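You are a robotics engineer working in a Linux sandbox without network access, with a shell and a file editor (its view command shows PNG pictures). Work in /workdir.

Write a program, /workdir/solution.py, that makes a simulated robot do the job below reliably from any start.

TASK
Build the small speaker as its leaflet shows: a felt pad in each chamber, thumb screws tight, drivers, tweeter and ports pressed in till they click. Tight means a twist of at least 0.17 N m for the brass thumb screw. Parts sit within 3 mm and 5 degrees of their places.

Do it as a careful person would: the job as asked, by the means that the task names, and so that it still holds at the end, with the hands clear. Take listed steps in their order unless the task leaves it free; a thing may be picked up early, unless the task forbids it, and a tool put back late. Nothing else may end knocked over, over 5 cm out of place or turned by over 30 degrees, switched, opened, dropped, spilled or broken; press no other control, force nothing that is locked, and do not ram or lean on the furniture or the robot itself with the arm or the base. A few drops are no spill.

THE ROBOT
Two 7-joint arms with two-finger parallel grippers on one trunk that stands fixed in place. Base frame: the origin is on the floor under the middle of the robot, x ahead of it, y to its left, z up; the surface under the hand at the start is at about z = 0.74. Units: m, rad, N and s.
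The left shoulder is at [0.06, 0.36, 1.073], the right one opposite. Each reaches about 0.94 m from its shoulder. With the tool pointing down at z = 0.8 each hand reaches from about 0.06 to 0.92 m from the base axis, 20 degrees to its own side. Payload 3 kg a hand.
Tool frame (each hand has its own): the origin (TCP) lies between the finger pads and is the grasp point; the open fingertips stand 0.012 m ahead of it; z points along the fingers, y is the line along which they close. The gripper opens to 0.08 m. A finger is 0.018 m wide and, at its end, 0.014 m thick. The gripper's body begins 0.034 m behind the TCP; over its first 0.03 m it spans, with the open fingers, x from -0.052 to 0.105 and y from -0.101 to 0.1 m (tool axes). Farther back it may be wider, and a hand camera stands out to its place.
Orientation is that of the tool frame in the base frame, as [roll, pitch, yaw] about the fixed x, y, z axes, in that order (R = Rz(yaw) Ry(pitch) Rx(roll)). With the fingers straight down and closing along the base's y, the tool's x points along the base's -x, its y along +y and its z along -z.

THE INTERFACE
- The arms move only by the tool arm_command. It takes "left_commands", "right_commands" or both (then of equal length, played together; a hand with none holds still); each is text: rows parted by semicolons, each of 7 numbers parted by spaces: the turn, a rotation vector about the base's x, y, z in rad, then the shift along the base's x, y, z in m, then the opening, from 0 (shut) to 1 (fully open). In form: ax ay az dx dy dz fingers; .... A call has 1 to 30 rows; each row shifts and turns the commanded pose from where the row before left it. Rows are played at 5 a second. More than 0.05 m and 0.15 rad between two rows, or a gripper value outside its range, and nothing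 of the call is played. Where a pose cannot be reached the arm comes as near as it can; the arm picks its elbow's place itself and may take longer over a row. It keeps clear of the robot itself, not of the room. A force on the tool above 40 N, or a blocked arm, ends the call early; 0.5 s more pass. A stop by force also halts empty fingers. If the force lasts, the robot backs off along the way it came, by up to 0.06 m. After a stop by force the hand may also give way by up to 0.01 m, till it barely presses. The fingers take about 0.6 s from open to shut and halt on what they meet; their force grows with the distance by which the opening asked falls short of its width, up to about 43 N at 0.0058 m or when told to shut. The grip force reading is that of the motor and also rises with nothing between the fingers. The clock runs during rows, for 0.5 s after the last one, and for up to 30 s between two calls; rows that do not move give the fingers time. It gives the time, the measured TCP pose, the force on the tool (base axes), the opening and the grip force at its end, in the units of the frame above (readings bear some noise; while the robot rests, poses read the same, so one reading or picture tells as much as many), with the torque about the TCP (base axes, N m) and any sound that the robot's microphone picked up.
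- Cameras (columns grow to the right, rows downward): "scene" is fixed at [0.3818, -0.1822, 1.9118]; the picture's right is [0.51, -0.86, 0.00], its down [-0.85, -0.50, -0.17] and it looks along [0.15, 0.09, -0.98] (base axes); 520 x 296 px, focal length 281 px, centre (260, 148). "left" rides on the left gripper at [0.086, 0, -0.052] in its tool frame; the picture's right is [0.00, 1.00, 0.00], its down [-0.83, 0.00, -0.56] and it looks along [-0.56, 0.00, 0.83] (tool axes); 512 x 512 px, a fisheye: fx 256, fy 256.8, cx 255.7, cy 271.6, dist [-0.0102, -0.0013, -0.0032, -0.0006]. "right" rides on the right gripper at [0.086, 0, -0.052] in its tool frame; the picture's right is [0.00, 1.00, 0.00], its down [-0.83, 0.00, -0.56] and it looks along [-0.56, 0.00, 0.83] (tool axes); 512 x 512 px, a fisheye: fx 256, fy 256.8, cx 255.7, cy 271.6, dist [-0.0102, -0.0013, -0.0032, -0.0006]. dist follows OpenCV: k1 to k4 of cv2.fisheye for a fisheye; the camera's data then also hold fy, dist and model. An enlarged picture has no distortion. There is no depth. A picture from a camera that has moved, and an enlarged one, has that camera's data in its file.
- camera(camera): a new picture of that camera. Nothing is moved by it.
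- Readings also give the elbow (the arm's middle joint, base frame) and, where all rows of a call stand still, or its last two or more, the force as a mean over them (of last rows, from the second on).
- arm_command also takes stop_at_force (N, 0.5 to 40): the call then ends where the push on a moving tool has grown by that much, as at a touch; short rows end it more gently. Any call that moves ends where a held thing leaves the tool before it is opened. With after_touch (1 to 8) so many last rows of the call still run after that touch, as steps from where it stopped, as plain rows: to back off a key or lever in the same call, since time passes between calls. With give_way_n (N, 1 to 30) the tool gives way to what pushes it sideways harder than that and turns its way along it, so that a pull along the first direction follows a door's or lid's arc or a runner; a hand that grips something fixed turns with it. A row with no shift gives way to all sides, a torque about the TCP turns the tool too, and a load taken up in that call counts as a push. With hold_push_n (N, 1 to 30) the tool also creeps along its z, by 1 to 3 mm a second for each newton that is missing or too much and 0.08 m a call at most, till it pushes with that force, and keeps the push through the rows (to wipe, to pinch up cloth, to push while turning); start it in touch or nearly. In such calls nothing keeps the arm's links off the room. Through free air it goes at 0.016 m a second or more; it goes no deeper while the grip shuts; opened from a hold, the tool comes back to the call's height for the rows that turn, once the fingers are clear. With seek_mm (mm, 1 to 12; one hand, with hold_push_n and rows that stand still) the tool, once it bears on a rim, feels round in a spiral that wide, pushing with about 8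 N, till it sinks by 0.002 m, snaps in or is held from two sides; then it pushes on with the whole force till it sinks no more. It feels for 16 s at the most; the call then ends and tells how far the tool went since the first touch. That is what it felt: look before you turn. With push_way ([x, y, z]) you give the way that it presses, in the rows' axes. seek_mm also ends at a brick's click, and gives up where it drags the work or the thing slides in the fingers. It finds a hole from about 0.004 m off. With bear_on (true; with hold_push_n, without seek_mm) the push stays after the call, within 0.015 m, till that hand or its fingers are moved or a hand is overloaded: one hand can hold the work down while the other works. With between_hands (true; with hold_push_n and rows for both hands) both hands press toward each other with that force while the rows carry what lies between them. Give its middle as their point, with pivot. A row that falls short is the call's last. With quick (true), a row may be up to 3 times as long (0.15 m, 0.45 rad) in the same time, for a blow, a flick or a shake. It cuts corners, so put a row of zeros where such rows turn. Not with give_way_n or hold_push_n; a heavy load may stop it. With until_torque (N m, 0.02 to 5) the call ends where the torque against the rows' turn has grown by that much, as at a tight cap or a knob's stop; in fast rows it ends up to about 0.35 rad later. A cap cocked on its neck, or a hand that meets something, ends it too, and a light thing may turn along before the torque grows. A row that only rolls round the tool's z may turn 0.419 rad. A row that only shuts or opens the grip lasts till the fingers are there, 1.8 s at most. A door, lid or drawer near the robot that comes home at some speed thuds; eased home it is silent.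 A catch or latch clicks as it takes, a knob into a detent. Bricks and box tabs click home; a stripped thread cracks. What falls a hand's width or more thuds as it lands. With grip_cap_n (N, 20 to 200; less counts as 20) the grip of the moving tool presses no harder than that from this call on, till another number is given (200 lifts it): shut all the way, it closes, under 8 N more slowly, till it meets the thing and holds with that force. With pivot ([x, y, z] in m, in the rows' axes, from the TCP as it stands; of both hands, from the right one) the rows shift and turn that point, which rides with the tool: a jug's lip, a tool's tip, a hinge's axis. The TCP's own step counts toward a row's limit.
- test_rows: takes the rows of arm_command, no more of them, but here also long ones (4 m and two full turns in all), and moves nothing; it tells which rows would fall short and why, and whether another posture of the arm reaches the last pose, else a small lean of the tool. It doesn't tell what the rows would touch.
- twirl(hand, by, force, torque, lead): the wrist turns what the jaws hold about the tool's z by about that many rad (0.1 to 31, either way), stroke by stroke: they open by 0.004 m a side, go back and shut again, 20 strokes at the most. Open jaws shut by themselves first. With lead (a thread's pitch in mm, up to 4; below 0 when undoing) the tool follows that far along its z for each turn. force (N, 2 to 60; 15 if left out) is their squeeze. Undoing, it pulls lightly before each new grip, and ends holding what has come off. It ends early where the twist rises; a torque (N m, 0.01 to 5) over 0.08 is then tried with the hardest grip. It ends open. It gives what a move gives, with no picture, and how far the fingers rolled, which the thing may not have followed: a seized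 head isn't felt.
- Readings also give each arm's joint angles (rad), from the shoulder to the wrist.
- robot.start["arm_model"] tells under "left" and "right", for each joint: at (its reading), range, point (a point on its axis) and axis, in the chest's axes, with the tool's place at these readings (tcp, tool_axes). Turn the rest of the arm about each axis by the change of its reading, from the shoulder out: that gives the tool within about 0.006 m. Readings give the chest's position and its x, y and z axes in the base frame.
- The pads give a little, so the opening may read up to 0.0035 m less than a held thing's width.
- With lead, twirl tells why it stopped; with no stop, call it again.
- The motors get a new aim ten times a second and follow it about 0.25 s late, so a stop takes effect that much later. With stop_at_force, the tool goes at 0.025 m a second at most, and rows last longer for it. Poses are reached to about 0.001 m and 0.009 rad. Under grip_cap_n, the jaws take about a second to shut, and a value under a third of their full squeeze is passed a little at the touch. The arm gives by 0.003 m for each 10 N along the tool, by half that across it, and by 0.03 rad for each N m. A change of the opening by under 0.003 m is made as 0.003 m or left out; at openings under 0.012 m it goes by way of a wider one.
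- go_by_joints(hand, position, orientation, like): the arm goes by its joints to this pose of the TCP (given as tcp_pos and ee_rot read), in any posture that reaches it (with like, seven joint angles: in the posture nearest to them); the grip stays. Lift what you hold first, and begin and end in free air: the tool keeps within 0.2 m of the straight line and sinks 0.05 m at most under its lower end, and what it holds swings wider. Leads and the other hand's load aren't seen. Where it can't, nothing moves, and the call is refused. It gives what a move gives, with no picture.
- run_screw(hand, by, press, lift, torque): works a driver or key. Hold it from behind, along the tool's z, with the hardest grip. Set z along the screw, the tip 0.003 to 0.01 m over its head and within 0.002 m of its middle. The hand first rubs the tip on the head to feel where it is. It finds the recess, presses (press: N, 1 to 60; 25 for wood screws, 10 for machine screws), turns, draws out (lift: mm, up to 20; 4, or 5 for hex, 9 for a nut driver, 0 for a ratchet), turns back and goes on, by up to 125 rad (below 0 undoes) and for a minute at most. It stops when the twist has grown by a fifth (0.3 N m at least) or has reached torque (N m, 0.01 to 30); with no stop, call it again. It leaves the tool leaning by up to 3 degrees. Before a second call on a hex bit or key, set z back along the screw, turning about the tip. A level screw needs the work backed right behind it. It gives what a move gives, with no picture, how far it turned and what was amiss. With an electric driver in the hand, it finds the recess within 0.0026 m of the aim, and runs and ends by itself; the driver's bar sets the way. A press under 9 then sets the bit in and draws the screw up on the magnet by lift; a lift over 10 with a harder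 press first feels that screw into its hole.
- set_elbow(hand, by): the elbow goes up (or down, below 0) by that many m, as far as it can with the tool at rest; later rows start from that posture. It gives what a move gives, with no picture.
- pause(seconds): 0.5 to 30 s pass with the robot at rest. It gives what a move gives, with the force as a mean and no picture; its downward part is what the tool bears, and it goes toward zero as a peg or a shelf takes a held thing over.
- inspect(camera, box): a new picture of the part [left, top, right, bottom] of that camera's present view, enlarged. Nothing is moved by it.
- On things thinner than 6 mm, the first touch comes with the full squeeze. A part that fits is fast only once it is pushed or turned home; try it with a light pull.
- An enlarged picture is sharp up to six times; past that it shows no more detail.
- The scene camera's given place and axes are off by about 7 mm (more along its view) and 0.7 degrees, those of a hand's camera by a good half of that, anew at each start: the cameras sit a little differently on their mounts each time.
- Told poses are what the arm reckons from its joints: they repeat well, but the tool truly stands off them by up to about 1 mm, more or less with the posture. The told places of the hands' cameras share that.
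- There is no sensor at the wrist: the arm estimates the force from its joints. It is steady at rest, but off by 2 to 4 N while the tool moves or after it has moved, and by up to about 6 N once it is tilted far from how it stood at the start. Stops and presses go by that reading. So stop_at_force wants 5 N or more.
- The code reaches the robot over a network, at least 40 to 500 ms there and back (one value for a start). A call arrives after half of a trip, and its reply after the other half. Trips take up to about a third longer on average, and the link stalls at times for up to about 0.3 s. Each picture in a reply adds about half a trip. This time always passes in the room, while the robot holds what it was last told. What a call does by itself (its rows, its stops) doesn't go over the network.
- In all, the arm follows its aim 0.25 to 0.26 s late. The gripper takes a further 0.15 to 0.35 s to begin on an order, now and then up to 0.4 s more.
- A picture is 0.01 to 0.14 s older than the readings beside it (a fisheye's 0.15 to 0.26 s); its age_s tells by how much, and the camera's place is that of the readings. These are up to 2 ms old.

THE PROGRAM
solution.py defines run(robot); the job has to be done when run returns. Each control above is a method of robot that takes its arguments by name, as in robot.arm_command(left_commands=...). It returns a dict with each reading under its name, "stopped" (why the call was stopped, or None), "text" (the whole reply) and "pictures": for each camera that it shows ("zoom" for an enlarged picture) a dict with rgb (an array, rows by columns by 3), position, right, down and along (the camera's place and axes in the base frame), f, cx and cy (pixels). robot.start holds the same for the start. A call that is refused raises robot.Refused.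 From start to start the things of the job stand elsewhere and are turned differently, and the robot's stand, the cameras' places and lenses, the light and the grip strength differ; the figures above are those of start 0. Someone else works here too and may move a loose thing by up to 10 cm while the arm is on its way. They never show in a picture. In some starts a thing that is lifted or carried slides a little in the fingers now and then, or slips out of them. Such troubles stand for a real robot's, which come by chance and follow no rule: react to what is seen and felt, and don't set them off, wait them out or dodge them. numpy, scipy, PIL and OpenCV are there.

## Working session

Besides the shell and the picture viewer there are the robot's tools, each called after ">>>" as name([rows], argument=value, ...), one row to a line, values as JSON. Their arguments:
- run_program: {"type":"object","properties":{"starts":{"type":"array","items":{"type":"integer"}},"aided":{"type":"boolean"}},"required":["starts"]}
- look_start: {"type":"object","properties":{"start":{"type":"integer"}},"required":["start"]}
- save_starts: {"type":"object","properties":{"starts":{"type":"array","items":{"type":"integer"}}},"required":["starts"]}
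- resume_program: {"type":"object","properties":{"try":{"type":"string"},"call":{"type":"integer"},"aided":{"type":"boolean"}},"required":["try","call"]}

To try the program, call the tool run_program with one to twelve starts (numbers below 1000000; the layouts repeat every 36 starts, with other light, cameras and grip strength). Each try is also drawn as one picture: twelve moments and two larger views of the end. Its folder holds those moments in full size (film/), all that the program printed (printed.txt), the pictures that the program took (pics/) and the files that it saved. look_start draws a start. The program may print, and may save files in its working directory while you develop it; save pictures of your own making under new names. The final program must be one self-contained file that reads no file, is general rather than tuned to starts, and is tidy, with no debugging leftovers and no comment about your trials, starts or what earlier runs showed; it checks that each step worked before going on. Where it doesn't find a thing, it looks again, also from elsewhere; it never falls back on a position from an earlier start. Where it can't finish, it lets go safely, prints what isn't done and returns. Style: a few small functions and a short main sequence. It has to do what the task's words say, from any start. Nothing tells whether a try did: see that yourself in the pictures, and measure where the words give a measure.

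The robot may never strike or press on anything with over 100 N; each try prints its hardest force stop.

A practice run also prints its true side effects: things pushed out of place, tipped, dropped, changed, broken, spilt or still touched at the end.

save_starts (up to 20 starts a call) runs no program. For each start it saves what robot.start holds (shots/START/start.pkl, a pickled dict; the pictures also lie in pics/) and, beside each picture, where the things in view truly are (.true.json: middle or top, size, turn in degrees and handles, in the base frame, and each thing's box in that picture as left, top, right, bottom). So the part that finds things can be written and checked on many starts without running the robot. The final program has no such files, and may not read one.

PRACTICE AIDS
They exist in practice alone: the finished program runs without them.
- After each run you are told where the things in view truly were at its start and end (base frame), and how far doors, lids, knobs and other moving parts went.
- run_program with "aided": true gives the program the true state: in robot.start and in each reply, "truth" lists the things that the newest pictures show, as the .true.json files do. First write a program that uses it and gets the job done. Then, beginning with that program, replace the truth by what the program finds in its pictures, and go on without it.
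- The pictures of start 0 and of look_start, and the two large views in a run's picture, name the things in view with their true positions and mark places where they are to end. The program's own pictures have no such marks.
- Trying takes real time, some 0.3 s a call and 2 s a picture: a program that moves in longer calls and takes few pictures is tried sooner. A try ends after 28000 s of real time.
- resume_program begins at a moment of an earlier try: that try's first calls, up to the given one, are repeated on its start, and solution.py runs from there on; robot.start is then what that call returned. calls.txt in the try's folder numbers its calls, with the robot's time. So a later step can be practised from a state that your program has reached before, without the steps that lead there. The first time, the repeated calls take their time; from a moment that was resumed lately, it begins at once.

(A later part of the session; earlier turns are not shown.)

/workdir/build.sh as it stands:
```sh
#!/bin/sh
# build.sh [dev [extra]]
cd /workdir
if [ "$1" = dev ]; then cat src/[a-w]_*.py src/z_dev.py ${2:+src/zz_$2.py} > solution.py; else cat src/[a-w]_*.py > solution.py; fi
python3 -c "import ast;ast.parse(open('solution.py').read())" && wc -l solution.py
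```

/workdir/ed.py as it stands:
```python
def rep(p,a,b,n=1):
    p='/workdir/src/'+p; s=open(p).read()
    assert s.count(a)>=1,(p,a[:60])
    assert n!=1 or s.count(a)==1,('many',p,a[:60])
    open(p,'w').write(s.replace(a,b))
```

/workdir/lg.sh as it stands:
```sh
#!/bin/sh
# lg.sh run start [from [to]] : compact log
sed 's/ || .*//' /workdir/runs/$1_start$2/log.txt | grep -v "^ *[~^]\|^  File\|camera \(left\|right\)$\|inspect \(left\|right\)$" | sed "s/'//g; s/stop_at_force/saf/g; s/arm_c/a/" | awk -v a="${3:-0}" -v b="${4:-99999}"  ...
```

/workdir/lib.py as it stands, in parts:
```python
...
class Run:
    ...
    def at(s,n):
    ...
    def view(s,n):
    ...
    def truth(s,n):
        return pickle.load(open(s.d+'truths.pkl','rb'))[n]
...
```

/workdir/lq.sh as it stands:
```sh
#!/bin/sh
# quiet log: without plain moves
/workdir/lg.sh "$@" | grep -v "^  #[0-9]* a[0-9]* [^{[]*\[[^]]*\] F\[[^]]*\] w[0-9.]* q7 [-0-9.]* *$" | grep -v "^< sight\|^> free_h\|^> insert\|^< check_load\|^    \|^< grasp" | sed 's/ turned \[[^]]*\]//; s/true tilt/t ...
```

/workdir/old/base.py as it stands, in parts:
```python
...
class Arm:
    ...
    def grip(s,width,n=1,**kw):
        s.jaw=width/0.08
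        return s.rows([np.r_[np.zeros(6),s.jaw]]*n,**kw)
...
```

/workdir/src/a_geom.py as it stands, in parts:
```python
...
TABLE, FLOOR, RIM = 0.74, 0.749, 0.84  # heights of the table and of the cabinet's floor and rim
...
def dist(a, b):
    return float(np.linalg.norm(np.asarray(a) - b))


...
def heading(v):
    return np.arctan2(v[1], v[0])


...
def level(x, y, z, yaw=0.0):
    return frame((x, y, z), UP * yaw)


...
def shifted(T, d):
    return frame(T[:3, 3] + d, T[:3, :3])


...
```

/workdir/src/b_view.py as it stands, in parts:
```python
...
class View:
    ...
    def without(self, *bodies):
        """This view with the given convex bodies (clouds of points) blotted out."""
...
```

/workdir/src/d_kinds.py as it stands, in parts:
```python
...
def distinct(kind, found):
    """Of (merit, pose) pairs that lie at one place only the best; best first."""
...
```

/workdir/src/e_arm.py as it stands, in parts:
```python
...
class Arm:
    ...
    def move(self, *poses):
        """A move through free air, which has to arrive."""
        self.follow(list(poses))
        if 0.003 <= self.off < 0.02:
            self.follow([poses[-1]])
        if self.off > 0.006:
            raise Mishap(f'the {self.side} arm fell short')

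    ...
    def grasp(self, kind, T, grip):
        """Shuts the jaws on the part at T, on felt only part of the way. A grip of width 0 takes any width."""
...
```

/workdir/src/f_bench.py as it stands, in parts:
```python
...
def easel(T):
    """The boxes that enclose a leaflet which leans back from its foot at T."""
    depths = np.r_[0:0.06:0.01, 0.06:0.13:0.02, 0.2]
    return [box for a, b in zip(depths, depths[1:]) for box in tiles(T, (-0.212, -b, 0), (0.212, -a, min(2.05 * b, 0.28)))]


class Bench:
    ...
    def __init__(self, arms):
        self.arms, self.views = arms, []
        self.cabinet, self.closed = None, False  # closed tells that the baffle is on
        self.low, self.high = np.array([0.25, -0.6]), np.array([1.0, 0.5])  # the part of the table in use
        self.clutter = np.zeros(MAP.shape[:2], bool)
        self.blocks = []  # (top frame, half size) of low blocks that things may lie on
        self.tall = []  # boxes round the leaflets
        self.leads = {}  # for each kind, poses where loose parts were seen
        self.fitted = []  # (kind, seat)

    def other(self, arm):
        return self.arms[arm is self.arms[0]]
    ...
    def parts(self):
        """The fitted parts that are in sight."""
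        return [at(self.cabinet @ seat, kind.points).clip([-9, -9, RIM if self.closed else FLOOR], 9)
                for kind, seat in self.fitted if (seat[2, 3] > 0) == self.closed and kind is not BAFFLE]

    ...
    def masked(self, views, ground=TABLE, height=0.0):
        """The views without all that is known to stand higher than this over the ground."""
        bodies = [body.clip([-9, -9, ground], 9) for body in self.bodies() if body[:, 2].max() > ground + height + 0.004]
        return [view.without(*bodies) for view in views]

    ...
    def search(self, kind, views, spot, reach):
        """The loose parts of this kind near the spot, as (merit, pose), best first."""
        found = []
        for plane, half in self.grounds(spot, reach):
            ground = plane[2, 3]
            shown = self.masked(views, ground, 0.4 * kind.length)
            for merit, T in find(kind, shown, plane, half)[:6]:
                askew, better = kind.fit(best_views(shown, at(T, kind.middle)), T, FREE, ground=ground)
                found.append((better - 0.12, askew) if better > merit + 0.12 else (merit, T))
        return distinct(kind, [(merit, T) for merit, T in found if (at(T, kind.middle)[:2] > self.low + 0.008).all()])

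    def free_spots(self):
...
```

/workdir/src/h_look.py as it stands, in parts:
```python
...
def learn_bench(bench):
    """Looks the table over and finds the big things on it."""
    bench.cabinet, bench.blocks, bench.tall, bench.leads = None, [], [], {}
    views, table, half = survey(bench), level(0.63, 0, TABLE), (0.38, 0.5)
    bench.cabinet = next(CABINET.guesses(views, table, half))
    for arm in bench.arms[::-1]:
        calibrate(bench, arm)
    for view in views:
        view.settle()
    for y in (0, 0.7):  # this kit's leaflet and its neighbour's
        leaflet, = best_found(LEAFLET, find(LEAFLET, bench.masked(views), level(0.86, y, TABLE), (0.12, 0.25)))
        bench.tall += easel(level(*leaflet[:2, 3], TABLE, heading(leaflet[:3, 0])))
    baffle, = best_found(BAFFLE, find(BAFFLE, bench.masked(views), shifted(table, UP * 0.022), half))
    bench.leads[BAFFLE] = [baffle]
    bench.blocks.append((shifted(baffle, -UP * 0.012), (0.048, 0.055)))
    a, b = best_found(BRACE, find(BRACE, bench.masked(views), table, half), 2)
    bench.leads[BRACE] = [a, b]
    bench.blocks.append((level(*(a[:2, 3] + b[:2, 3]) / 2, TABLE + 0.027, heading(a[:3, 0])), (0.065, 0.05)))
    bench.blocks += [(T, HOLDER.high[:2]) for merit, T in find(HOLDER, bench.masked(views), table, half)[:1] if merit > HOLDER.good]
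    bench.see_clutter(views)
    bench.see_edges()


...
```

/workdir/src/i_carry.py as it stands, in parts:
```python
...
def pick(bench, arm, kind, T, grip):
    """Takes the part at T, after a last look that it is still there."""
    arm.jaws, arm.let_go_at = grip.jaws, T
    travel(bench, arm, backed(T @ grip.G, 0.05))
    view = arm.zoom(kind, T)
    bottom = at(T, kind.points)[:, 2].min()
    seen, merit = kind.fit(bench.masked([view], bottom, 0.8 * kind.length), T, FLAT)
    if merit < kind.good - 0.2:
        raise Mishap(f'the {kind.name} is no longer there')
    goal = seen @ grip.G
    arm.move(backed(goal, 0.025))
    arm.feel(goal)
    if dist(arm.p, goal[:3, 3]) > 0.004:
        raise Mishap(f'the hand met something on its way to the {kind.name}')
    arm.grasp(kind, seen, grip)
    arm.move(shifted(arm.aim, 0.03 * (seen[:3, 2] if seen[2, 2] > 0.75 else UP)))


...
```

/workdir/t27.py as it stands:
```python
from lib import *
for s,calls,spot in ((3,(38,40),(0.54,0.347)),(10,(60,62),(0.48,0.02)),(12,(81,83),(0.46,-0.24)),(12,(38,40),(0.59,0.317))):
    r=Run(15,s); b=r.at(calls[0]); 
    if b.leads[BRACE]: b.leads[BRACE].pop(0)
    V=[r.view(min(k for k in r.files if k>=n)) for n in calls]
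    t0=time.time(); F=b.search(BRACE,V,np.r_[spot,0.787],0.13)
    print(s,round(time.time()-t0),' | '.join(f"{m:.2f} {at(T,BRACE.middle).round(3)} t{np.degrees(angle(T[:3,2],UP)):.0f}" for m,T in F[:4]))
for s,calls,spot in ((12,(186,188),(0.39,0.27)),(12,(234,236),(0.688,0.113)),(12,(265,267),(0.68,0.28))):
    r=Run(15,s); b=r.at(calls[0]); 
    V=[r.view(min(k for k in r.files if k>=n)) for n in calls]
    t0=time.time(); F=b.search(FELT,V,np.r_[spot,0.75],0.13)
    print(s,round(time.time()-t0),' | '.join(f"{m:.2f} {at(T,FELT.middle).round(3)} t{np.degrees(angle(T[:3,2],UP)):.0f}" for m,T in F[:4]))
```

View /workdir/m.png

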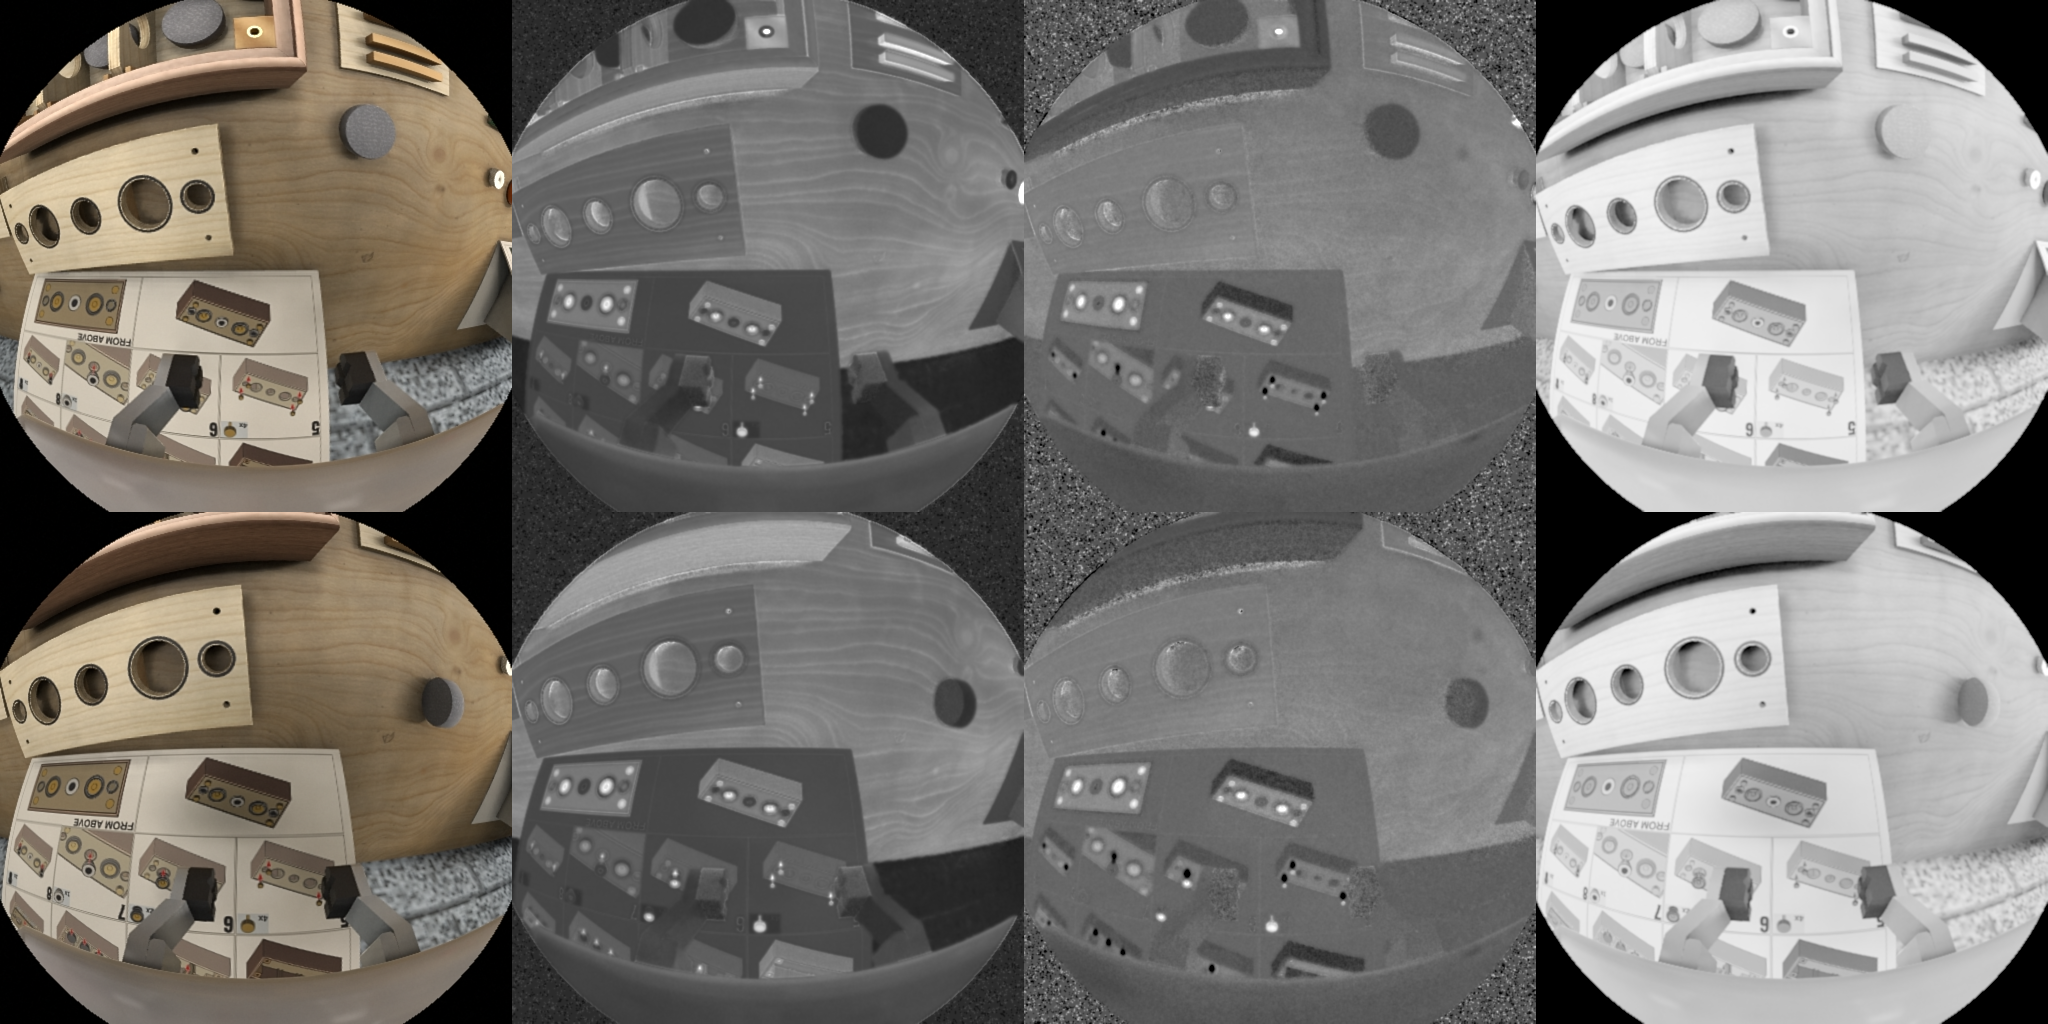

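```bash
cd /workdir && python3 - <<'E'
from ed import rep
rep('f_bench.py','''        """The views without all that is known to stand higher than this over the ground."""
        bodies = [body.clip([-9, -9, ground], 9) for body in self.bodies() if body[:, 2].max() > ground + height + 0.004]
        return [view.without(*bodies) for view in views]''','''        """The views without the leaflets, the fitted parts and all else that stands higher than this over the ground."""
        bodies = [body.clip([-9, -9, ground], 9) for body in self.bodies() if body[:, 2].max() > ground + height + 0.004]
        return [view.without(*bodies, *self.tall, *self.parts()) for view in views]''')
rep('f_bench.py','''        return distinct(kind, [(merit, T) for merit, T in found if (at(T, kind.middle)[:2] > self.low + 0.008).all()])
''','''        return distinct(kind, [(merit - self.doubt(kind, at(T, kind.middle)), T) for merit, T in found])

    def doubt(self, kind, point):
        """How much speaks against a loose part lying there."""
        in_vain = sum(other is kind and dist(point, place) < 0.015 for other, place in self.in_vain)
        outside = (point[:2] < self.low + 0.008).any() or (point[:2] > self.high).any()
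        return 0.12 * in_vain + 0.1 * (point[2] > RIM - 0.02) + outside
''')
rep('f_bench.py','''        self.fitted = []  # (kind, seat)
''','''        self.fitted = []  # (kind, seat)
        self.in_vain = []  # (kind, place) where a hand did not get the part that seemed to lie there
''')
rep('i_carry.py','''    arm.jaws, arm.let_go_at = grip.jaws, T
    travel''','''    arm.jaws, arm.let_go_at = grip.jaws, T
    bench.in_vain.append((kind, at(T, kind.middle)))
    travel''')
rep('i_carry.py','''    arm.grasp(kind, seen, grip)
    arm.move(shifted(arm.aim, 0.03''','''    arm.grasp(kind, seen, grip)
    bench.in_vain.pop()
    arm.move(shifted(arm.aim, 0.03''')
rep('h_look.py','''        bench.tall += easel(level(*leaflet[:2, 3], TABLE, heading(leaflet[:3, 0])))
''','''        bench.tall += easel(level(*leaflet[:2, 3], TABLE, heading(leaflet[:3, 0])))
    bench.high[1] = leaflet[1, 3] - 0.17
''')
E
cat >> t27.py <<'E'
    print('   true',[(t['centre'],t['tilt']) for t in r.truth(min(k for k in r.files if k>=calls[0])) if 'felt' in t['name']])
E
python3 t27.py; ls shots | head -40
```

```text
3 5 0.57 [0.54  0.346 0.788] t0 | 0.56 [0.497 0.354 0.745] t90 | 0.40 [0.486 0.306 0.785] t0 | 0.39 [0.544 0.368 0.815] t0
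10 7 0.67 [0.481 0.019 0.787] t0 | 0.55 [0.451 0.143 0.787] t0 | 0.48 [ 0.373 -0.063  0.871] t0 | 0.37 [ 0.438 -0.05   0.887] t1
12 6 0.59 [ 0.455 -0.235  0.778] t1 | 0.41 [0.638 0.192 0.829] t90 | 0.41 [ 0.567 -0.085  0.843] t90 | 0.39 [0.662 0.083 0.887] t0
12 6 0.71 [0.592 0.318 0.788] t0 | 0.55 [0.558 0.302 0.772] t90 | 0.52 [0.552 0.33  0.744] t90 | 0.42 [0.587 0.293 0.814] t0
12 1 0.92 [0.392 0.267 0.75 ] t0
0
1
10
11
12
13
14
15
16
17
2
3
4
5
6
7
8
9Traceback (most recent call last):
  File "/workdir/t27.py", line 13, in <module>
    print('   true',[(t['centre'],t['tilt']) for t in r.truth(min(k for k in r.files if k>=calls[0])) if 'felt' in t['name']])
                                                      ~~~~~~~^^^^^^^^^^^^^^^^^^^^^^^^^^^^^^^^^^^^^^^^
  File "/workdir/lib.py", line 60, in truth
    return pickle.load(open(s.d+'truths.pkl','rb'))[n]
                       ~~~~^^^^^^^^^^^^^^^^^^^^^^^
FileNotFoundError: [Errno 2] No such file or directory: '/workdir/runs/015_start12/truths.pkl'
```

```bash
cd /workdir && sed -i '$d' t27.py && python3 - <<'E'
from ed import rep
rep('f_bench.py','''        return distinct(kind, [(merit - self.doubt(kind, at(T, kind.middle)), T) for merit, T in found])

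    def doubt(self, kind, point):
        """How much speaks against a loose part lying there."""
''','''        return distinct(kind, [(merit - self.doubt(kind, at(T, kind.middle), spot), T) for merit, T in found])

    def doubt(self, kind, point, expected):
        """How much speaks against a loose part lying at the point."""
''')
rep('f_bench.py','''        return 0.12 * in_vain + 0.1 * (point[2] > RIM - 0.02) + outside
''','''        return 0.12 * in_vain + 0.1 * (point[2] > RIM - 0.02) - 0.06 * (dist(point, expected) < 0.012) + outside
''')
E
python3 t27.py; ./build.sh dev late
```

```text
3 5 0.63 [0.54  0.346 0.788] t0 | 0.56 [0.497 0.354 0.745] t90 | 0.40 [0.486 0.306 0.785] t0 | 0.39 [0.544 0.368 0.815] t0
10 7 0.73 [0.481 0.019 0.787] t0 | 0.55 [0.451 0.143 0.787] t0 | 0.48 [ 0.373 -0.063  0.871] t0 | 0.37 [ 0.438 -0.05   0.887] t1
12 5 0.65 [ 0.455 -0.235  0.778] t1 | 0.41 [0.638 0.192 0.829] t90 | 0.41 [ 0.567 -0.085  0.843] t90 | 0.39 [0.662 0.083 0.887] t0
12 6 0.77 [0.592 0.318 0.788] t0 | 0.55 [0.558 0.302 0.772] t90 | 0.52 [0.552 0.33  0.744] t90 | 0.42 [0.587 0.293 0.814] t0
12 0 0.98 [0.392 0.267 0.75 ] t0
12 3 0.39 [0.722 0.066 0.802] t90 | 0.18 [ 0.74  -0.053  0.802] t90 | 0.15 [0.731 0.086 0.802] t90 | 0.08 [ 0.74  -0.004  0.802] t90
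12 1 0.86 [0.764 0.354 0.767] t90 | 0.85 [0.768 0.372 0.75 ] t0 | 0.28 [0.65  0.133 0.767] t90 | 0.04 [0.632 0.123 0.75 ] t0
1474 solution.py
```

>>> run_program(starts=[3,5,10,12], aided=true)

```text
start 3: the program ran to its end; ended at 473 s after 138 calls; force stops 0; side effects: none; picture: runs/017_start3/film.png
truly, at the start (base frame, m): small speaker cabinet middle [0.507, 0.142, 0.79], turned 2.0 degrees; window brace middle [0.496, 0.369, 0.787], turned -118.0 degrees; window brace middle [0.542, 0.345, 0.787], turned -118.0 degrees; felt pad middle [0.7, 0.407, 0.75], turned -94.0 degrees; felt pad middle [0.735, 0.249, 0.75], turned 15.0 degrees; felt pad middle [0.802, 0.343, 0.75], turned 17.0 degrees; small baffle middle [0.754, 0.03, 0.768], turned -89.0 degrees; brass thumb screw middle [0.56, -0.052, 0.751], turned 157.0 degrees; brass thumb screw middle [0.407, -0.019, 0.751], turned -68.0 degrees; brass thumb screw middle [0.619, -0.094, 0.751], turned 104.0 degrees; brass thumb screw middle [0.795, -0.16, 0.751], turned -167.0 degrees; cone driver middle [0.41, -0.144, 0.762], turned 72.0 degrees; cone driver middle [0.469, -0.401, 0.762], turned -87.0 degrees; dome tweeter middle [0.568, -0.314, 0.753], turned 51.0 degrees; port tube middle [0.642, -0.017, 0.755], turned -22.0 degrees; port tube middle [0.862, -0.214, 0.755], turned 3.0 degrees
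truly, at the end (base frame, m): small speaker cabinet middle [0.507, 0.142, 0.79], turned 2.0 degrees; window brace middle [0.496, 0.369, 0.787], turned -118.0 degrees; window brace middle [0.542, 0.345, 0.787], turned -118.0 degrees; felt pad middle [0.7, 0.407, 0.75], turned -94.0 degrees; felt pad middle [0.735, 0.249, 0.75], turned 15.0 degrees; felt pad middle [0.802, 0.343, 0.75], turned 17.0 degrees; small baffle middle [0.563, -0.223, 0.782], turned -46.0 degrees; brass thumb screw middle [0.56, -0.052, 0.751], turned 157.0 degrees; brass thumb screw middle [0.407, -0.019, 0.751], turned -68.0 degrees; brass thumb screw middle [0.619, -0.094, 0.751], turned 104.0 degrees; cone driver middle [0.41, -0.144, 0.762], turned 73.0 degrees; cone driver middle [0.469, -0.401, 0.762], turned -87.0 degrees; dome tweeter middle [0.568, -0.314, 0.753], turned 51.0 degrees; port tube middle [0.642, -0.017, 0.755], turned -22.0 degrees; port tube middle [0.862, -0.214, 0.755], turned 3.0 degrees; brace rack middle [0.519, 0.357, 0.753], turned -118.0 degrees
Trying again, as the baffle does not go into its seat.
Not finished, as no loose baffle was found. Still to fit: 1 x baffle, 4 x thumb screw, 2 x driver, 1 x tweeter, 2 x port.

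start 5: the program ran to its end; ended at 915 s after 264 calls; force stops 6, the hardest at 40 N; side effects: none; picture: runs/017_start5/film.png
truly, at the start (base frame, m): small speaker cabinet middle [0.429, 0.011, 0.79], turned 4.0 degrees; window brace middle [0.577, 0.366, 0.787], turned -96.0 degrees; window brace middle [0.629, 0.36, 0.787], turned -96.0 degrees; felt pad middle [0.812, 0.397, 0.75], turned 178.0 degrees; felt pad middle [0.49, 0.17, 0.75], turned -88.0 degrees; felt pad middle [0.756, 0.289, 0.75], turned 147.0 degrees; small baffle middle [0.728, 0.076, 0.768], turned -84.0 degrees; brass thumb screw middle [0.843, -0.222, 0.751], turned 18.0 degrees; brass thumb screw middle [0.384, -0.373, 0.751], turned 111.0 degrees; brass thumb screw middle [0.645, -0.333, 0.751], turned -83.0 degrees; brass thumb screw middle [0.79, -0.138, 0.751], turned -63.0 degrees; cone driver middle [0.486, -0.253, 0.762], turned 139.0 degrees; cone driver middle [0.614, -0.141, 0.762], turned 74.0 degrees; dome tweeter middle [0.564, -0.435, 0.753], turned -87.0 degrees; port tube middle [0.743, -0.438, 0.755], turned -76.0 degrees; port tube middle [0.712, -0.139, 0.755], turned -16.0 degrees
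truly, at the end (base frame, m): small speaker cabinet middle [0.429, 0.011, 0.79], turned 4.0 degrees; window brace middle [0.577, 0.366, 0.787], turned -96.0 degrees; window brace middle [0.629, 0.36, 0.787], turned -96.0 degrees; felt pad middle [0.812, 0.397, 0.75], turned 178.0 degrees; felt pad middle [0.49, 0.17, 0.75], turned -88.0 degrees; felt pad middle [0.756, 0.289, 0.75], turned 147.0 degrees; small baffle middle [0.388, 0.301, 0.746], turned 0.0 degrees; brass thumb screw middle [0.843, -0.222, 0.751], turned 18.0 degrees; brass thumb screw middle [0.384, -0.373, 0.751], turned 111.0 degrees; brass thumb screw middle [0.645, -0.333, 0.751], turned -83.0 degrees; brass thumb screw middle [0.79, -0.138, 0.751], turned -63.0 degrees; cone driver middle [0.486, -0.253, 0.762], turned 139.0 degrees; cone driver middle [0.614, -0.141, 0.762], turned 74.0 degrees; dome tweeter middle [0.564, -0.435, 0.753], turned -87.0 degrees; port tube middle [0.743, -0.438, 0.755], turned -76.0 degrees; port tube middle [0.711, -0.141, 0.755], turned -63.0 degrees
Trying again, as the baffle does not go into its seat.
Trying again, as the baffle does not go into its seat.
Trying again, as the baffle does not go into its seat.
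Trying again, as the right arm fell short.
Trying again, as the right arm fell short.
Trying again, as the right arm fell short.
Trying again, as the right arm fell short.
Trying again, as the right arm fell short.
Trying again, as the right arm fell short.
Trying again, as the right arm fell short.
Trying again, as the right arm fell short.
Trying again, as the right arm fell short.
Trying again, as the right arm fell short.
Not finished, as a baffle could not be fitted. Still to fit: 1 x baffle, 4 x thumb screw, 2 x driver, 1 x tweeter, 2 x port.
(SPY)
         ~~~~~~~^^^^^
  File "solution.py", line 1474, in dev_run
    real_run(robot)
    ~~~~~~~~^^^^^^^
  File "solution.py", line 1378, in run
    park(bench, arm)
    ~~~~^^^^^^^^^^^^
  File "solution.py", line 937, in park
    travel(bench, arm, arm.home, alone=False)
    ~~~~~~^^^^^^^^^^^^^^^^^^^^^^^^^^^^^^^^^^^
  File "solution.py", line 932, in travel
    arm.move(poses[0], *poses, poses[-1], goal)
    ~~~~~~~~^^^^^^^^^^^^^^^^^^^^^^^^^^^^^^^^^^^
  File "solution.py", line 664, in move
    raise Mishap(f'the {self.side} arm fell short')
<run_path>.Mishap: the right arm fell short

start 10: the program ran to its end; ended at 1592 s after 506 calls; force stops 0; side effects: none; picture: runs/017_start10/film.png
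truly, at the start (base frame, m): small speaker cabinet middle [0.442, 0.009, 0.79], turned -169.0 degrees; window brace middle [0.466, 0.223, 0.787], turned -93.0 degrees; window brace middle [0.518, 0.22, 0.787], turned -93.0 degrees; felt pad middle [0.766, 0.122, 0.75], turned 13.0 degrees; felt pad middle [0.908, 0.222, 0.75], turned -53.0 degrees; felt pad middle [0.771, 0.21, 0.75], turned -150.0 degrees; small baffle middle [0.741, -0.083, 0.768], turned -86.0 degrees; brass thumb screw middle [0.857, -0.413, 0.751], turned -126.0 degrees; brass thumb screw middle [0.532, -0.448, 0.751], turned 77.0 degrees; brass thumb screw middle [0.591, -0.151, 0.751], turned 17.0 degrees; brass thumb screw middle [0.578, -0.461, 0.751], turned 2.0 degrees; cone driver middle [0.616, -0.363, 0.762], turned 143.0 degrees; cone driver middle [0.425, -0.353, 0.762], turned -145.0 degrees; dome tweeter middle [0.566, -0.227, 0.753], turned 16.0 degrees; port tube middle [0.665, -0.518, 0.755], turned -36.0 degrees; port tube middle [0.795, -0.464, 0.755], turned -32.0 degrees
truly, at the end (base frame, m): small speaker cabinet middle [0.442, 0.008, 0.79], turned -169.0 degrees; window brace middle [0.466, 0.223, 0.787], turned -93.0 degrees; window brace middle [0.519, 0.237, 0.787], turned -93.0 degrees; felt pad middle [0.766, 0.122, 0.75], turned 13.0 degrees; felt pad middle [0.908, 0.222, 0.75], turned -53.0 degrees; felt pad middle [0.771, 0.21, 0.75], turned -150.0 degrees; small baffle middle [0.505, -0.027, 0.846], turned -90.0 degrees; brass thumb screw middle [0.857, -0.413, 0.751], turned -126.0 degrees; brass thumb screw middle [0.532, -0.448, 0.751], turned 77.0 degrees; brass thumb screw middle [0.591, -0.151, 0.751], turned 17.0 degrees; brass thumb screw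 middle [0.578, -0.461, 0.751], turned 2.0 degrees; cone driver middle [0.616, -0.363, 0.762], turned 143.0 degrees; cone driver middle [0.425, -0.353, 0.762], turned -145.0 degrees; dome tweeter middle [0.566, -0.227, 0.753], turned 16.0 degrees; port tube middle [0.665, -0.518, 0.755], turned -36.0 degrees; port tube middle [0.795, -0.464, 0.755], turned -32.0 degrees
Trying again, as the baffle slipped out.
Trying again, as the baffle does not go into its seat.
Trying again, as the baffle slipped out.
Trying again, as the baffle does not go into its seat.
Trying again, as the baffle does not go into its seat.
Trying again, as the baffle does not go into its seat.
Trying again, as the baffle does not go into its seat.
Trying again, as the baffle does not go into its seat.
Trying again, as the baffle does not go into its seat.
Trying again, as the baffle does not go into its seat.
Trying again, as the baffle does not go into its seat.
Trying again, as the baffle does not go into its seat.
Trying again, as the baffle does not go into its seat.
Not finished, as a baffle could not be fitted. Still to fit: 1 x baffle, 4 x thumb screw, 2 x driver, 1 x tweeter, 2 x port.

start 12: the program ran to its end; ended at 588 s after 147 calls; force stops 0; side effects: none; picture: runs/017_start12/film.png
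truly, at the start (base frame, m): small speaker cabinet middle [0.589, 0.039, 0.79], turned -90.0 degrees; window brace middle [0.539, 0.319, 0.787], turned -89.0 degrees; window brace middle [0.591, 0.32, 0.787], turned -89.0 degrees; felt pad middle [0.39, 0.27, 0.75], turned -46.0 degrees; felt pad middle [0.781, 0.372, 0.75], turned -97.0 degrees; felt pad middle [0.677, 0.284, 0.75], turned 49.0 degrees; small baffle middle [0.749, -0.001, 0.768], turned -86.0 degrees; brass thumb screw middle [0.563, -0.246, 0.751], turned -53.0 degrees; brass thumb screw middle [0.548, -0.449, 0.751], turned -33.0 degrees; brass thumb screw middle [0.42, -0.126, 0.751], turned 107.0 degrees; brass thumb screw middle [0.42, -0.322, 0.751], turned 99.0 degrees; cone driver middle [0.447, -0.03, 0.762], turned 123.0 degrees; cone driver middle [0.327, -0.226, 0.762], turned 126.0 degrees; dome tweeter middle [0.856, -0.355, 0.753], turned 155.0 degrees; port tube middle [0.938, -0.225, 0.755], turned 105.0 degrees; port tube middle [0.472, -0.399, 0.755], turned -146.0 degrees
truly, at the end (base frame, m): small speaker cabinet middle [0.589, 0.039, 0.79], turned -90.0 degrees; window brace middle [0.539, 0.319, 0.787], turned -89.0 degrees; window brace middle [0.591, 0.32, 0.787], turned -89.0 degrees; felt pad middle [0.39, 0.27, 0.75], turned -46.0 degrees; felt pad middle [0.781, 0.372, 0.75], turned -97.0 degrees; felt pad middle [0.677, 0.284, 0.75], turned 49.0 degrees; small baffle middle [0.707, 0.063, 0.806], turned 86.0 degrees; brass thumb screw middle [0.563, -0.246, 0.751], turned -53.0 degrees; brass thumb screw middle [0.548, -0.449, 0.751], turned -33.0 degrees; brass thumb screw middle [0.42, -0.126, 0.751], turned 107.0 degrees; brass thumb screw middle [0.42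, -0.322, 0.751], turned 99.0 degrees; cone driver middle [0.447, -0.03, 0.762], turned 123.0 degrees; cone driver middle [0.327, -0.226, 0.762], turned 126.0 degrees; dome tweeter middle [0.856, -0.355, 0.753], turned 155.0 degrees; port tube middle [0.938, -0.225, 0.755], turned 105.0 degrees; port tube middle [0.472, -0.399, 0.755], turned -146.0 degrees
Trying again, as the baffle does not go into its seat.
Not finished, as no loose baffle was found. Still to fit: 1 x baffle, 4 x thumb screw, 2 x driver, 1 x tweeter, 2 x port.
```

```bash
cd /workdir; ./lg.sh 017 3 0 75 | tail -75
```

```text
> fetch ===== baffle (1 to go) after call 35
  #36 a30 t138.5 L p[0.738,0.0298,0.9377] F[-0.9,1.3,0.8] w0.0799 q7 0.34  
  #37 a3 t139.8 L p[0.7379,0.0299,0.9376] F[-0.9,1.4,0.5] w0.0799 q7 0.339  
  #39 a14 t144.0 L p[0.8085,0.1007,0.9374] F[-0.2,2.1,0.3] w0.0799 q7 0.251  
  #41 a15 t148.4 L p[0.768,0.0004,0.9374] F[0.0,1.3,-0.8] w0.0799 q7 0.394  
< search 12s baffle 1.04 [0.752 0.031 0.774] t0 | 0.16 [ 0.758 -0.052  0.753] t0 | 0.08 [0.602 0.122 0.852] t0 | -0.10 [0.514 0.133 0.852] t0
< locate 13s [0.752  0.0309 0.774 ] yaw 89.9 tilt 0 [err [-2.   0.9  0. ] true tilt 0 yaw -89.0]
< plan 1s left final True w 0.034 lean 10 cam -0
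  #43 a30 t169.4 L p[0.7439,0.064,0.879] F[-1.2,1.5,0.3] w0.0461 q7 -2.557  
  #44 a3 t170.6 L p[0.7441,0.0652,0.8255] F[1.4,1.3,-0.8] w0.0461 q7 -2.538  
  fit pick baffle merit 0.99 moved [-0.6 -0.   0.1] turned [ 0.2 -0.2  0. ] [err [-2.6  0.9  0.2] true tilt 0 yaw -89.0]
  #46 a2 t172.3 L p[0.7477,0.0653,0.801] F[0.8,1.2,-0.7] w0.0461 q7 -2.534  
  #47 a7 t174.4 L p[0.7516,0.0645,0.7763] F[0.4,1.3,0.3] w0.0461 q7 -2.531 {saf: 8} 
  #48 a2 t175.6 L p[0.7516,0.0645,0.7764] F[0.8,0.4,0.1] w0.0343 q7 -2.532  
< grasp 0s held [-0.0004  0.0336  0.0023] z [ 0.17   0.002 -0.985]
  #49 a2 t176.7 L p[0.7518,0.0651,0.8068] F[-0.4,2.0,-3.6] w0.0343 q7 -2.536  
> insert 
  #50 a21 t181.7 L p[0.4726,0.1425,0.9277] F[1.5,1.4,-2.9] w0.0343 q7 -0.876  
  fit check_load baffle merit 0.95 moved [-2.   1.3  0.5] turned [-0.1  0.1 -0.9] [err [-0.8  0.4  0.9] true tilt 0 yaw 1.0]
  fit check_load baffle merit 0.95 moved [-1.9 -4.6 -0.5] turned [-0.1  0.1 -0.9] [err [-0.8  0.4  0.9] true tilt 0 yaw 1.0]
  fit check_load baffle merit 0.95 moved [-2.1  7.2  1.5] turned [-0.1  0.1 -0.9] [err [-0.8  0.4  0.9] true tilt 0 yaw 1.0]
  fit check_load baffle merit 0.35 moved [ 1.4 -0.5  0.3] turned [ 2.3  0.6 -1. ] [err [ 2.6 -0.  -5.2] true tilt 0 yaw 1.0]
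  fit check_load baffle merit 0.32 moved [-0.2  3.9  0.9] turned [-0.1  0.3 -0.9] [err [1.  2.1 7.2] true tilt 0 yaw 1.0]
  fit check_load baffle merit 0.28 moved [-2.   2.2  0.2] turned [-4.  -0.   0.4] [err [-0.8  2.6  0.7] true tilt 0 yaw 1.0]
  fit check_load baffle merit 0.95 moved [-2.   1.7  0.4] turned [11.3  0.2 -0.9] [err [-0.8  0.4  0.9] true tilt 0 yaw 1.0]
< check_load 1s held [0.0009 0.0317 0.002 ] z [ 0.172  0.004 -0.985] [err [-0.8  0.4  0.9] true tilt 0 yaw 1.0]
  fit sight cabinet merit 0.20 moved [-0.5 -0.2  0.1] turned [ 0.  -0.   0.1] [err [-1.8  0.4  0.1] true tilt 0 yaw 2.0]
  #53 a20 t188.4 L p[0.5918,0.1439,1.0874] F[0.9,1.6,-5.5] w0.0343 q7 0.382  
< sight 3s False [0.4663 0.1424 0.84  ] yaw 1.7 tilt 0 [err [-40.7   0.4   0. ] true tilt 0 yaw 2.0]
  #55 a20 t196.1 L p[0.4351,0.1411,0.927] F[-0.9,1.4,-3.8] w0.0343 q7 -0.796  
  fit check_load baffle merit 0.97 moved [-0.  -0.2  0.2] turned [0.1 0.  0.1] [err [-1.3 -0.4  0.4] true tilt 0 yaw 3.0]
  fit check_load baffle merit 0.52 moved [ 0.4 -3.8 -0.8] turned [-0.   0.   0.1] [err [-1.2  1.9  0.5] true tilt 0 yaw 3.0]
  fit check_load baffle merit 0.97 moved [-0.3  5.7  1.2] turned [0.1 0.  0.1] [err [-1.3 -0.4  0.4] true tilt 0 yaw 3.0]
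  fit check_load baffle merit 0.36 moved [-1.   0.6  1.9] turned [ 1.6  1.  -0.2] [err [-2.5  1.6 -3.7] true tilt 0 yaw 3.0]
  fit check_load baffle merit 0.40 moved [ 1.2  1.1 -1.6] turned [-3.6 -0.5  0.1] [err [-0.  -0.5  4.6] true tilt 0 yaw 3.0]
  fit check_load baffle merit 0.97 moved [ 0.  -0.5 -0.1] turned [-11.3  -0.5   0. ] [err [-1.3 -0.4  0.4] true tilt 0 yaw 3.0]
  fit check_load baffle merit 0.97 moved [-0.   0.2  0.4] turned [11.5  0.5  0.1] [err [-1.3 -0.4  0.4] true tilt 0 yaw 3.0]
< check_load 1s held [0.0008 0.0317 0.0018] z [ 0.171  0.004 -0.985] [err [-1.3 -0.4  0.4] true tilt 0 yaw 3.0]
  fit sight cabinet merit 0.17 moved [-3.2 -1.8 -0. ] turned [-0.   0.   0.1] [err [-43.9  -1.4  -0. ] true tilt 0 yaw 2.0]
  #58 a20 t202.8 L p[0.5527,0.1443,1.0875] F[-0.1,1.3,-2.1] w0.0343 q7 0.417  
< sight 3s False [0.4326 0.1408 0.8399] yaw 1.7 tilt 0 [err [-74.4  -1.2  -0.1] true tilt 0 yaw 2.0]
  #60 a20 t211.1 L p[0.4011,0.1399,0.9274] F[0.1,1.5,-3.3] w0.0343 q7 -0.749  
  fit check_load baffle merit 0.96 moved [ 0.  -0.1 -0.1] turned [0.1 0.  0.1] [err [-1.3  0.   0.7] true tilt 0 yaw 2.0]
  fit check_load baffle merit 0.96 moved [ 0.2 -6.  -1.1] turned [0.1 0.  0.1] [err [-1.3  0.   0.7] true tilt 0 yaw 2.0]
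  fit check_load baffle merit 0.96 moved [-0.2  5.8  0.9] turned [0.1 0.  0.1] [err [-1.3  0.   0.7] true tilt 0 yaw 2.0]
  fit check_load baffle merit 0.35 moved [0.  0.8 1.9] turned [ 1.8  1.1 -0.1] [err [-1.4  2.1 -3.3] true tilt 0 yaw 2.0]
  fit check_load baffle merit 0.32 moved [0.1 2.4 0.1] turned [0.1 0.1 0.1] [err [-1.2  1.5  6.8] true tilt 0 yaw 2.0]
  fit check_load baffle merit 0.96 moved [ 0.  -0.4 -0.3] turned [-11.3  -0.4   0.1] [err [-1.3  0.   0.7] true tilt 0 yaw 2.0]
  fit check_load baffle merit 0.96 moved [0.  0.3 0.1] turned [11.6  0.5  0.1] [err [-1.3  0.   0.7] true tilt 0 yaw 2.0]
< check_load 1s held [0.0007 0.0317 0.0019] z [ 0.168  0.004 -0.986] [err [-1.3  0.   0.7] true tilt 0 yaw 2.0]
  fit sight cabinet merit 0.14 moved [-2.5 -1.6  0.3] turned [ 0.  -0.   0.1] [err [-77.   -2.8   0.3] true tilt 0 yaw 2.0]
  #63 a20 t217.8 L p[0.5188,0.1422,1.0878] F[-0.5,-0.1,-3.5] w0.0343 q7 0.461  
< sight 4s False [0.4035 0.1394 0.8397] yaw 1.6 tilt 0 [err [-103.5   -2.6   -0.3] true tilt 0 yaw 2.0]
  #65 a20 t226.9 L p[0.3721,0.139,0.9269] F[-0.7,1.0,-3.6] w0.0343 q7 -0.684  
  fit check_load baffle merit 0.99 moved [ 0.3  0.3 -0.3] turned [ 0.1  0.1 -0.2] [err [-1.1  0.6  1. ] true tilt 0 yaw 2.0]
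  fit check_load baffle merit 0.99 moved [ 0.5 -5.7 -1.3] turned [ 0.1  0.1 -0.2] [err [-1.1  0.6  1. ] true tilt 0 yaw 2.0]
  fit check_load baffle merit 0.99 moved [0.  6.2 0.7] turned [ 0.1  0.1 -0.2] [err [-1.1  0.6  1. ] true tilt 0 yaw 2.0]
  fit check_load baffle merit 0.39 moved [0.7 1.7 2.5] turned [ 2.7  1.1 -0.3] [err [-0.8  3.2 -2.1] true tilt 0 yaw 2.0]
  fit check_load baffle merit 0.31 moved [ 0.1  2.9 -0. ] turned [ 0.6 -0.  -0.1] [err [-1.1  2.3  7.2] true tilt 0 yaw 2.0]
  fit check_load baffle merit 0.38 moved [ 0.2  0.8 -0.7] turned [-6.  -0.2  0.7] [err [-1.1  2.   0.8] true tilt 0 yaw 2.0]
  fit check_load baffle merit 0.99 moved [ 0.2  0.6 -0.1] turned [11.6  0.5 -0.1] [err [-1.1  0.6  1. ] true tilt 0 yaw 2.0]
< check_load 1s held [0.0009 0.0319 0.0022] z [ 0.166  0.006 -0.986] [err [-1.1  0.6  1. ] true tilt 0 yaw 2.0]
  fit sight cabinet merit 0.13 moved [-5.1 -1.4 -0.4] turned [-0.   0.   0.3] [err [-108.7   -4.    -0.4] true tilt 0 yaw 2.0]
  #68 a20 t233.7 L p[0.4891,0.1414,1.0872] F[1.4,1.5,-3.2] w0.0343 q7 0.513  
< sight 4s False [0.3694 0.137  0.8401] yaw 2.2 tilt 0 [err [-137.6   -5.     0.1] true tilt 0 yaw 2.0]
!! insert: the baffle does not go into its seat
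> free_hands 
> lay_down 
  #70 a28 t244.2 L p[0.5406,-0.1986,0.8174] F[0.7,0.3,-0.9] w0.0343 q7 -1.463  
  #71 a7 t246.2 L p[0.541,-0.198,0.7935] F[3.0,1.6,0.6] w0.0343 q7 -1.487 {saf: 6} 
  #72 a2 t247.6 L p[0.5409,-0.198,0.7924] F[0.5,1.1,-1.3] w0.0542 q7 -1.487  
  #73 a3 t248.8 L p[0.5412,-0.1985,0.8425] F[-0.7,0.2,-0.6] w0.0542 q7 -1.484  
> fetch ===== baffle (1 to go) after call 73
  #74 a29 t255.5 L p[0.3606,0.4211,1.0801] F[1.7,1.3,-1.5] w0.0542 q7 0.047  
  #75 go_by t257.0 L p[0.36,0.4196,1.08] F[0.2,0.1,0.1] w0.0542 q7 -0.185  
```

```bash
cd /workdir && for s in 3 5 10 12; do ls -l --time-style=full-iso runs/017_start$s/pics | sed -n '2p;$p' | cut -c30-; ls -l --time-style=full-iso runs/017_start$s/state_* | cut -c30- | head -3; done; ls -l --time-style=full-iso solution.py; sed -i 's/| grep -v "^< sight/| grep -v "fit check_load\\|^< sight/; s/\\|^< check_load//' lq.sh; ./lq.sh 017 5 68 170 | cut -c1-220 | head -70
```

```text
76 1970-01-01 00:00:00.000000000 +0000 000_left.json
97 1970-01-01 00:00:00.000000000 +0000 165_right.png
215 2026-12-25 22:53:08.504780315 +0000 runs/017_start3/state_35.pkl
519 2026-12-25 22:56:29.659266051 +0000 runs/017_start3/state_73.pkl
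73 1970-01-01 00:00:00.000000000 +0000 000_left.json
35 1970-01-01 00:00:00.000000000 +0000 304_right.png
963 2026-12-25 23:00:13.158522467 +0000 runs/017_start5/state_108.pkl
409 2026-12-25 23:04:02.522825979 +0000 runs/017_start5/state_146.pkl
248 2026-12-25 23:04:06.636577943 +0000 runs/017_start5/state_148.pkl
73 1970-01-01 00:00:00.000000000 +0000 000_left.json
92 1970-01-01 00:00:00.000000000 +0000 554_left.png
519 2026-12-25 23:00:00.912562837 +0000 runs/017_start10/state_106.pkl
845 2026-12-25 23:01:22.938518407 +0000 runs/017_start10/state_125.pkl
810 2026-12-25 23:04:57.276854896 +0000 runs/017_start10/state_162.pkl
75 1970-01-01 00:00:00.000000000 +0000 000_left.json
27 1970-01-01 00:00:00.000000000 +0000 180_left.png
228 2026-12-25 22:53:20.803939593 +0000 runs/017_start12/state_35.pkl
315 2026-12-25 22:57:08.607248141 +0000 runs/017_start12/state_76.pkl
-rw-r--r-- 1 agent agent 74243 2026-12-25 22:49:31.637928330 +0000 solution.py
!! insert: the baffle does not go into its seat
> lay_down 
  #71 a7 t260.8 L p[0.4203,0.3,0.7805] F[-0.7,-1.0,-1.3] w0.0337 q7 -0.892 {saf: 6} 
> fetch ===== baffle (1 to go) after call 73
< search 4s baffle 0.93 [0.397 0.275 0.753] t0 | 0.39 [0.34  0.216 0.753] t0
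< locate 6s [0.397  0.2746 0.7528] yaw 45.7 tilt 0 [err [ 0.  -2.4  0.8] tt 0 yaw -135.0]
< plan 1s left final True w 0.034 lean 0 cam 136
  fit pick baffle merit 0.99 moved [ 1.1 -0.1 -0.4] [err [ 1.2 -2.6  0.4] tt 0 yaw -135.0]
  #83 a7 t291.5 L p[0.4212,0.2974,0.7537] F[-0.4,1.3,1.9] w0.0457 q7 -0.92 {saf: 8} 
< check_load 1s held [-0.0029 -0.0326  0.0006] z [-0.002  0.001 -1.   ] [err [ 0.9 -2.7  1.4] tt 1 yaw -175.0]
  fit sight cabinet merit 0.16 moved [ 0.4  0.4 -0.1] [err [-97.9  -9.6  -0.1] tt 0 yaw 4.0]
< check_load 1s held [-0.0027 -0.0325  0.0006] z [-0.004 -0.001 -1.   ] [err [ 0.5 -2.6  0.7] tt 1 yaw -176.0]
  fit sight cabinet merit 0.12 moved [ 0.5 -0.3 -0. ] [err [-106.6  -10.5   -0. ] tt 0 yaw 4.0]
< check_load 1s held [-0.0028 -0.0325  0.0009] z [-0.003  0.001 -1.   ] [err [ 0.4 -2.1  0.8] tt 1 yaw -175.0]
  fit sight cabinet merit 0.10 moved [ 1.5 -0.2  0. ] [err [-112.6  -10.7    0. ] tt 0 yaw 4.0]
< check_load 1s held [-0.003  -0.0324  0.0011] z [-0.002  0.001 -1.   ] [err [ 1.1 -3.   0.9] tt 1 yaw -176.0]
  fit sight cabinet merit 0.08 moved [-0.9 -0.4  0. ] [err [-122.1  -11.6    0. ] tt 0 yaw 4.0]
!! insert: the baffle does not go into its seat
> lay_down 
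!! lay_down: no hand gets to a free place
  #106 a30 t368.4 L p[0.3942,0.0001,0.9484] F[-0.3,0.3,-1.1] w0.0337 q7 0.833 {saf: 6} 
  #107 a2 t369.9 L p[0.3942,0.0,0.9486] F[-0.5,-1.0,0.7] w0.0437 q7 0.833  [heard: thud]
> fetch ===== baffle (1 to go) after call 108
  #110 go_by t379.2 L p[0.3603,0.42,1.0795] F[-0.7,-0.4,-0.5] w0.0437 q7 -0.188  
< search 11s baffle 0.89 [ 0.393 -0.033  0.852] t0 | 0.31 [0.409 0.041 0.752] t0 | 0.24 [ 0.409 -0.087  0.752] t0 | 0.22 [0.393 0.073 0.852] t0 | -0.10 [ 0.296 -0.071  0.836] t0
< locate 13s [ 0.3929 -0.0328  0.8523] yaw 90.0 tilt 0 [err [-1.1  0.1  0.3] tt 0 yaw -90.0]
< plan 1s right final True w 0.034 lean 0 cam 180
  fit pick baffle merit 0.99 moved [ 0.7 -0.   0.1] [err [-0.4  0.1  0.4] tt 0 yaw -90.0]
  #120 a6 t414.1 R p[0.3939,-0.0654,0.8534] F[0.2,-1.2,0.7] w0.0461 q7 0.297 {saf: 8} 
< check_load 1s held [0.0003 0.0334 0.0007] z [ 0.     0.003 -1.   ] [err [-1.8  0.3  1.2] tt 0 yaw 5.0]
  fit sight cabinet merit 0.10 moved [-7.3  2.5 -0. ] [err [-155.8  -10.9   -0. ] tt 0 yaw 4.0]
< check_load 1s held [0.0003 0.0338 0.0006] z [-0.001  0.003 -1.   ] [err [-2.   0.2  0.6] tt 0 yaw 5.0]
  fit sight cabinet merit 0.09 moved [-2.6  2.4 -0. ] [err [-151.2  -11.    -0. ] tt 0 yaw 4.0]
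< check_load 1s held [-0.      0.0337  0.0011] z [ 0.     0.003 -1.   ] [err [-1.9  0.6  1.5] tt 0 yaw 5.0]
  fit sight cabinet merit 0.08 moved [-8.1  2.4  0. ] [err [-156.7  -11.1    0. ] tt 0 yaw 4.0]
< check_load 1s held [0.0003 0.0336 0.0001] z [-0.004 -0.001 -1.   ] [err [-1.7 -0.3  1.1] tt 0 yaw 5.0]
  fit sight cabinet merit 0.11 moved [-1.6  2.6 -0. ] [err [-150.1  -10.9   -0. ] tt 0 yaw 4.0]
!! insert: the baffle does not go into its seat
> lay_down 
  #144 a7 t492.5 R p[0.4199,0.3004,0.7819] F[1.3,-0.9,-2.8] w0.0338 q7 -0.806 {saf: 6} 
> fetch ===== baffle (1 to go) after call 146
  #147 a19 t498.1 R p[0.4127,0.3005,0.8783] F[0.0,-0.7,0.4] w0.0537 q7 -0.546  [right hand out of reach,approached as far as the arm can: row 6 (row 6: the arm would meet the other arm; short by 0.003 m and 0.105 rad)]
!! locate: the right arm fell short
  #148 a3 t499.2 R p[0.4128,0.3005,0.8779] F[-0.1,-0.9,0.5] w0.0537 q7 -0.546  [right hand out of reach,approached as far as the arm can: row 1 (row 1: the arm would meet the other arm; short by 0.025 m and 0.0 rad)]
> fetch ===== baffle (1 to go) after call 148
> survey 
  #151 go_by t509.5 R p[0.3602,-0.4196,1.0797] F[0.2,-0.9,0.9] w0.0537 q7 -0.187  
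< search 25s baffle 0.94 [0.388 0.299 0.752] t0 | 0.43 [0.305 0.298 0.753] t0 | 0.20 [0.574 0.398 0.779] t0 | 0.14 [0.731 0.077 0.777] t0 | 0.12 [ 0.306 -0.074  0.836] t0 | 0.12 [0.433 0.023 0.851] t0
  #169 a18 t582.0 R p[0.377,0.271,0.9455] F[-1.3,-1.6,0.9] w0.0537 q7 1.293  [right hand out of reach,approached as far as the arm can: row 15 (row 15: the arm would meet the other arm; short by 0.029 m and 0.0 rad)]
!! locate: the right arm fell short
> fetch ===== baffle (1 to go) after call 170
> survey 
```

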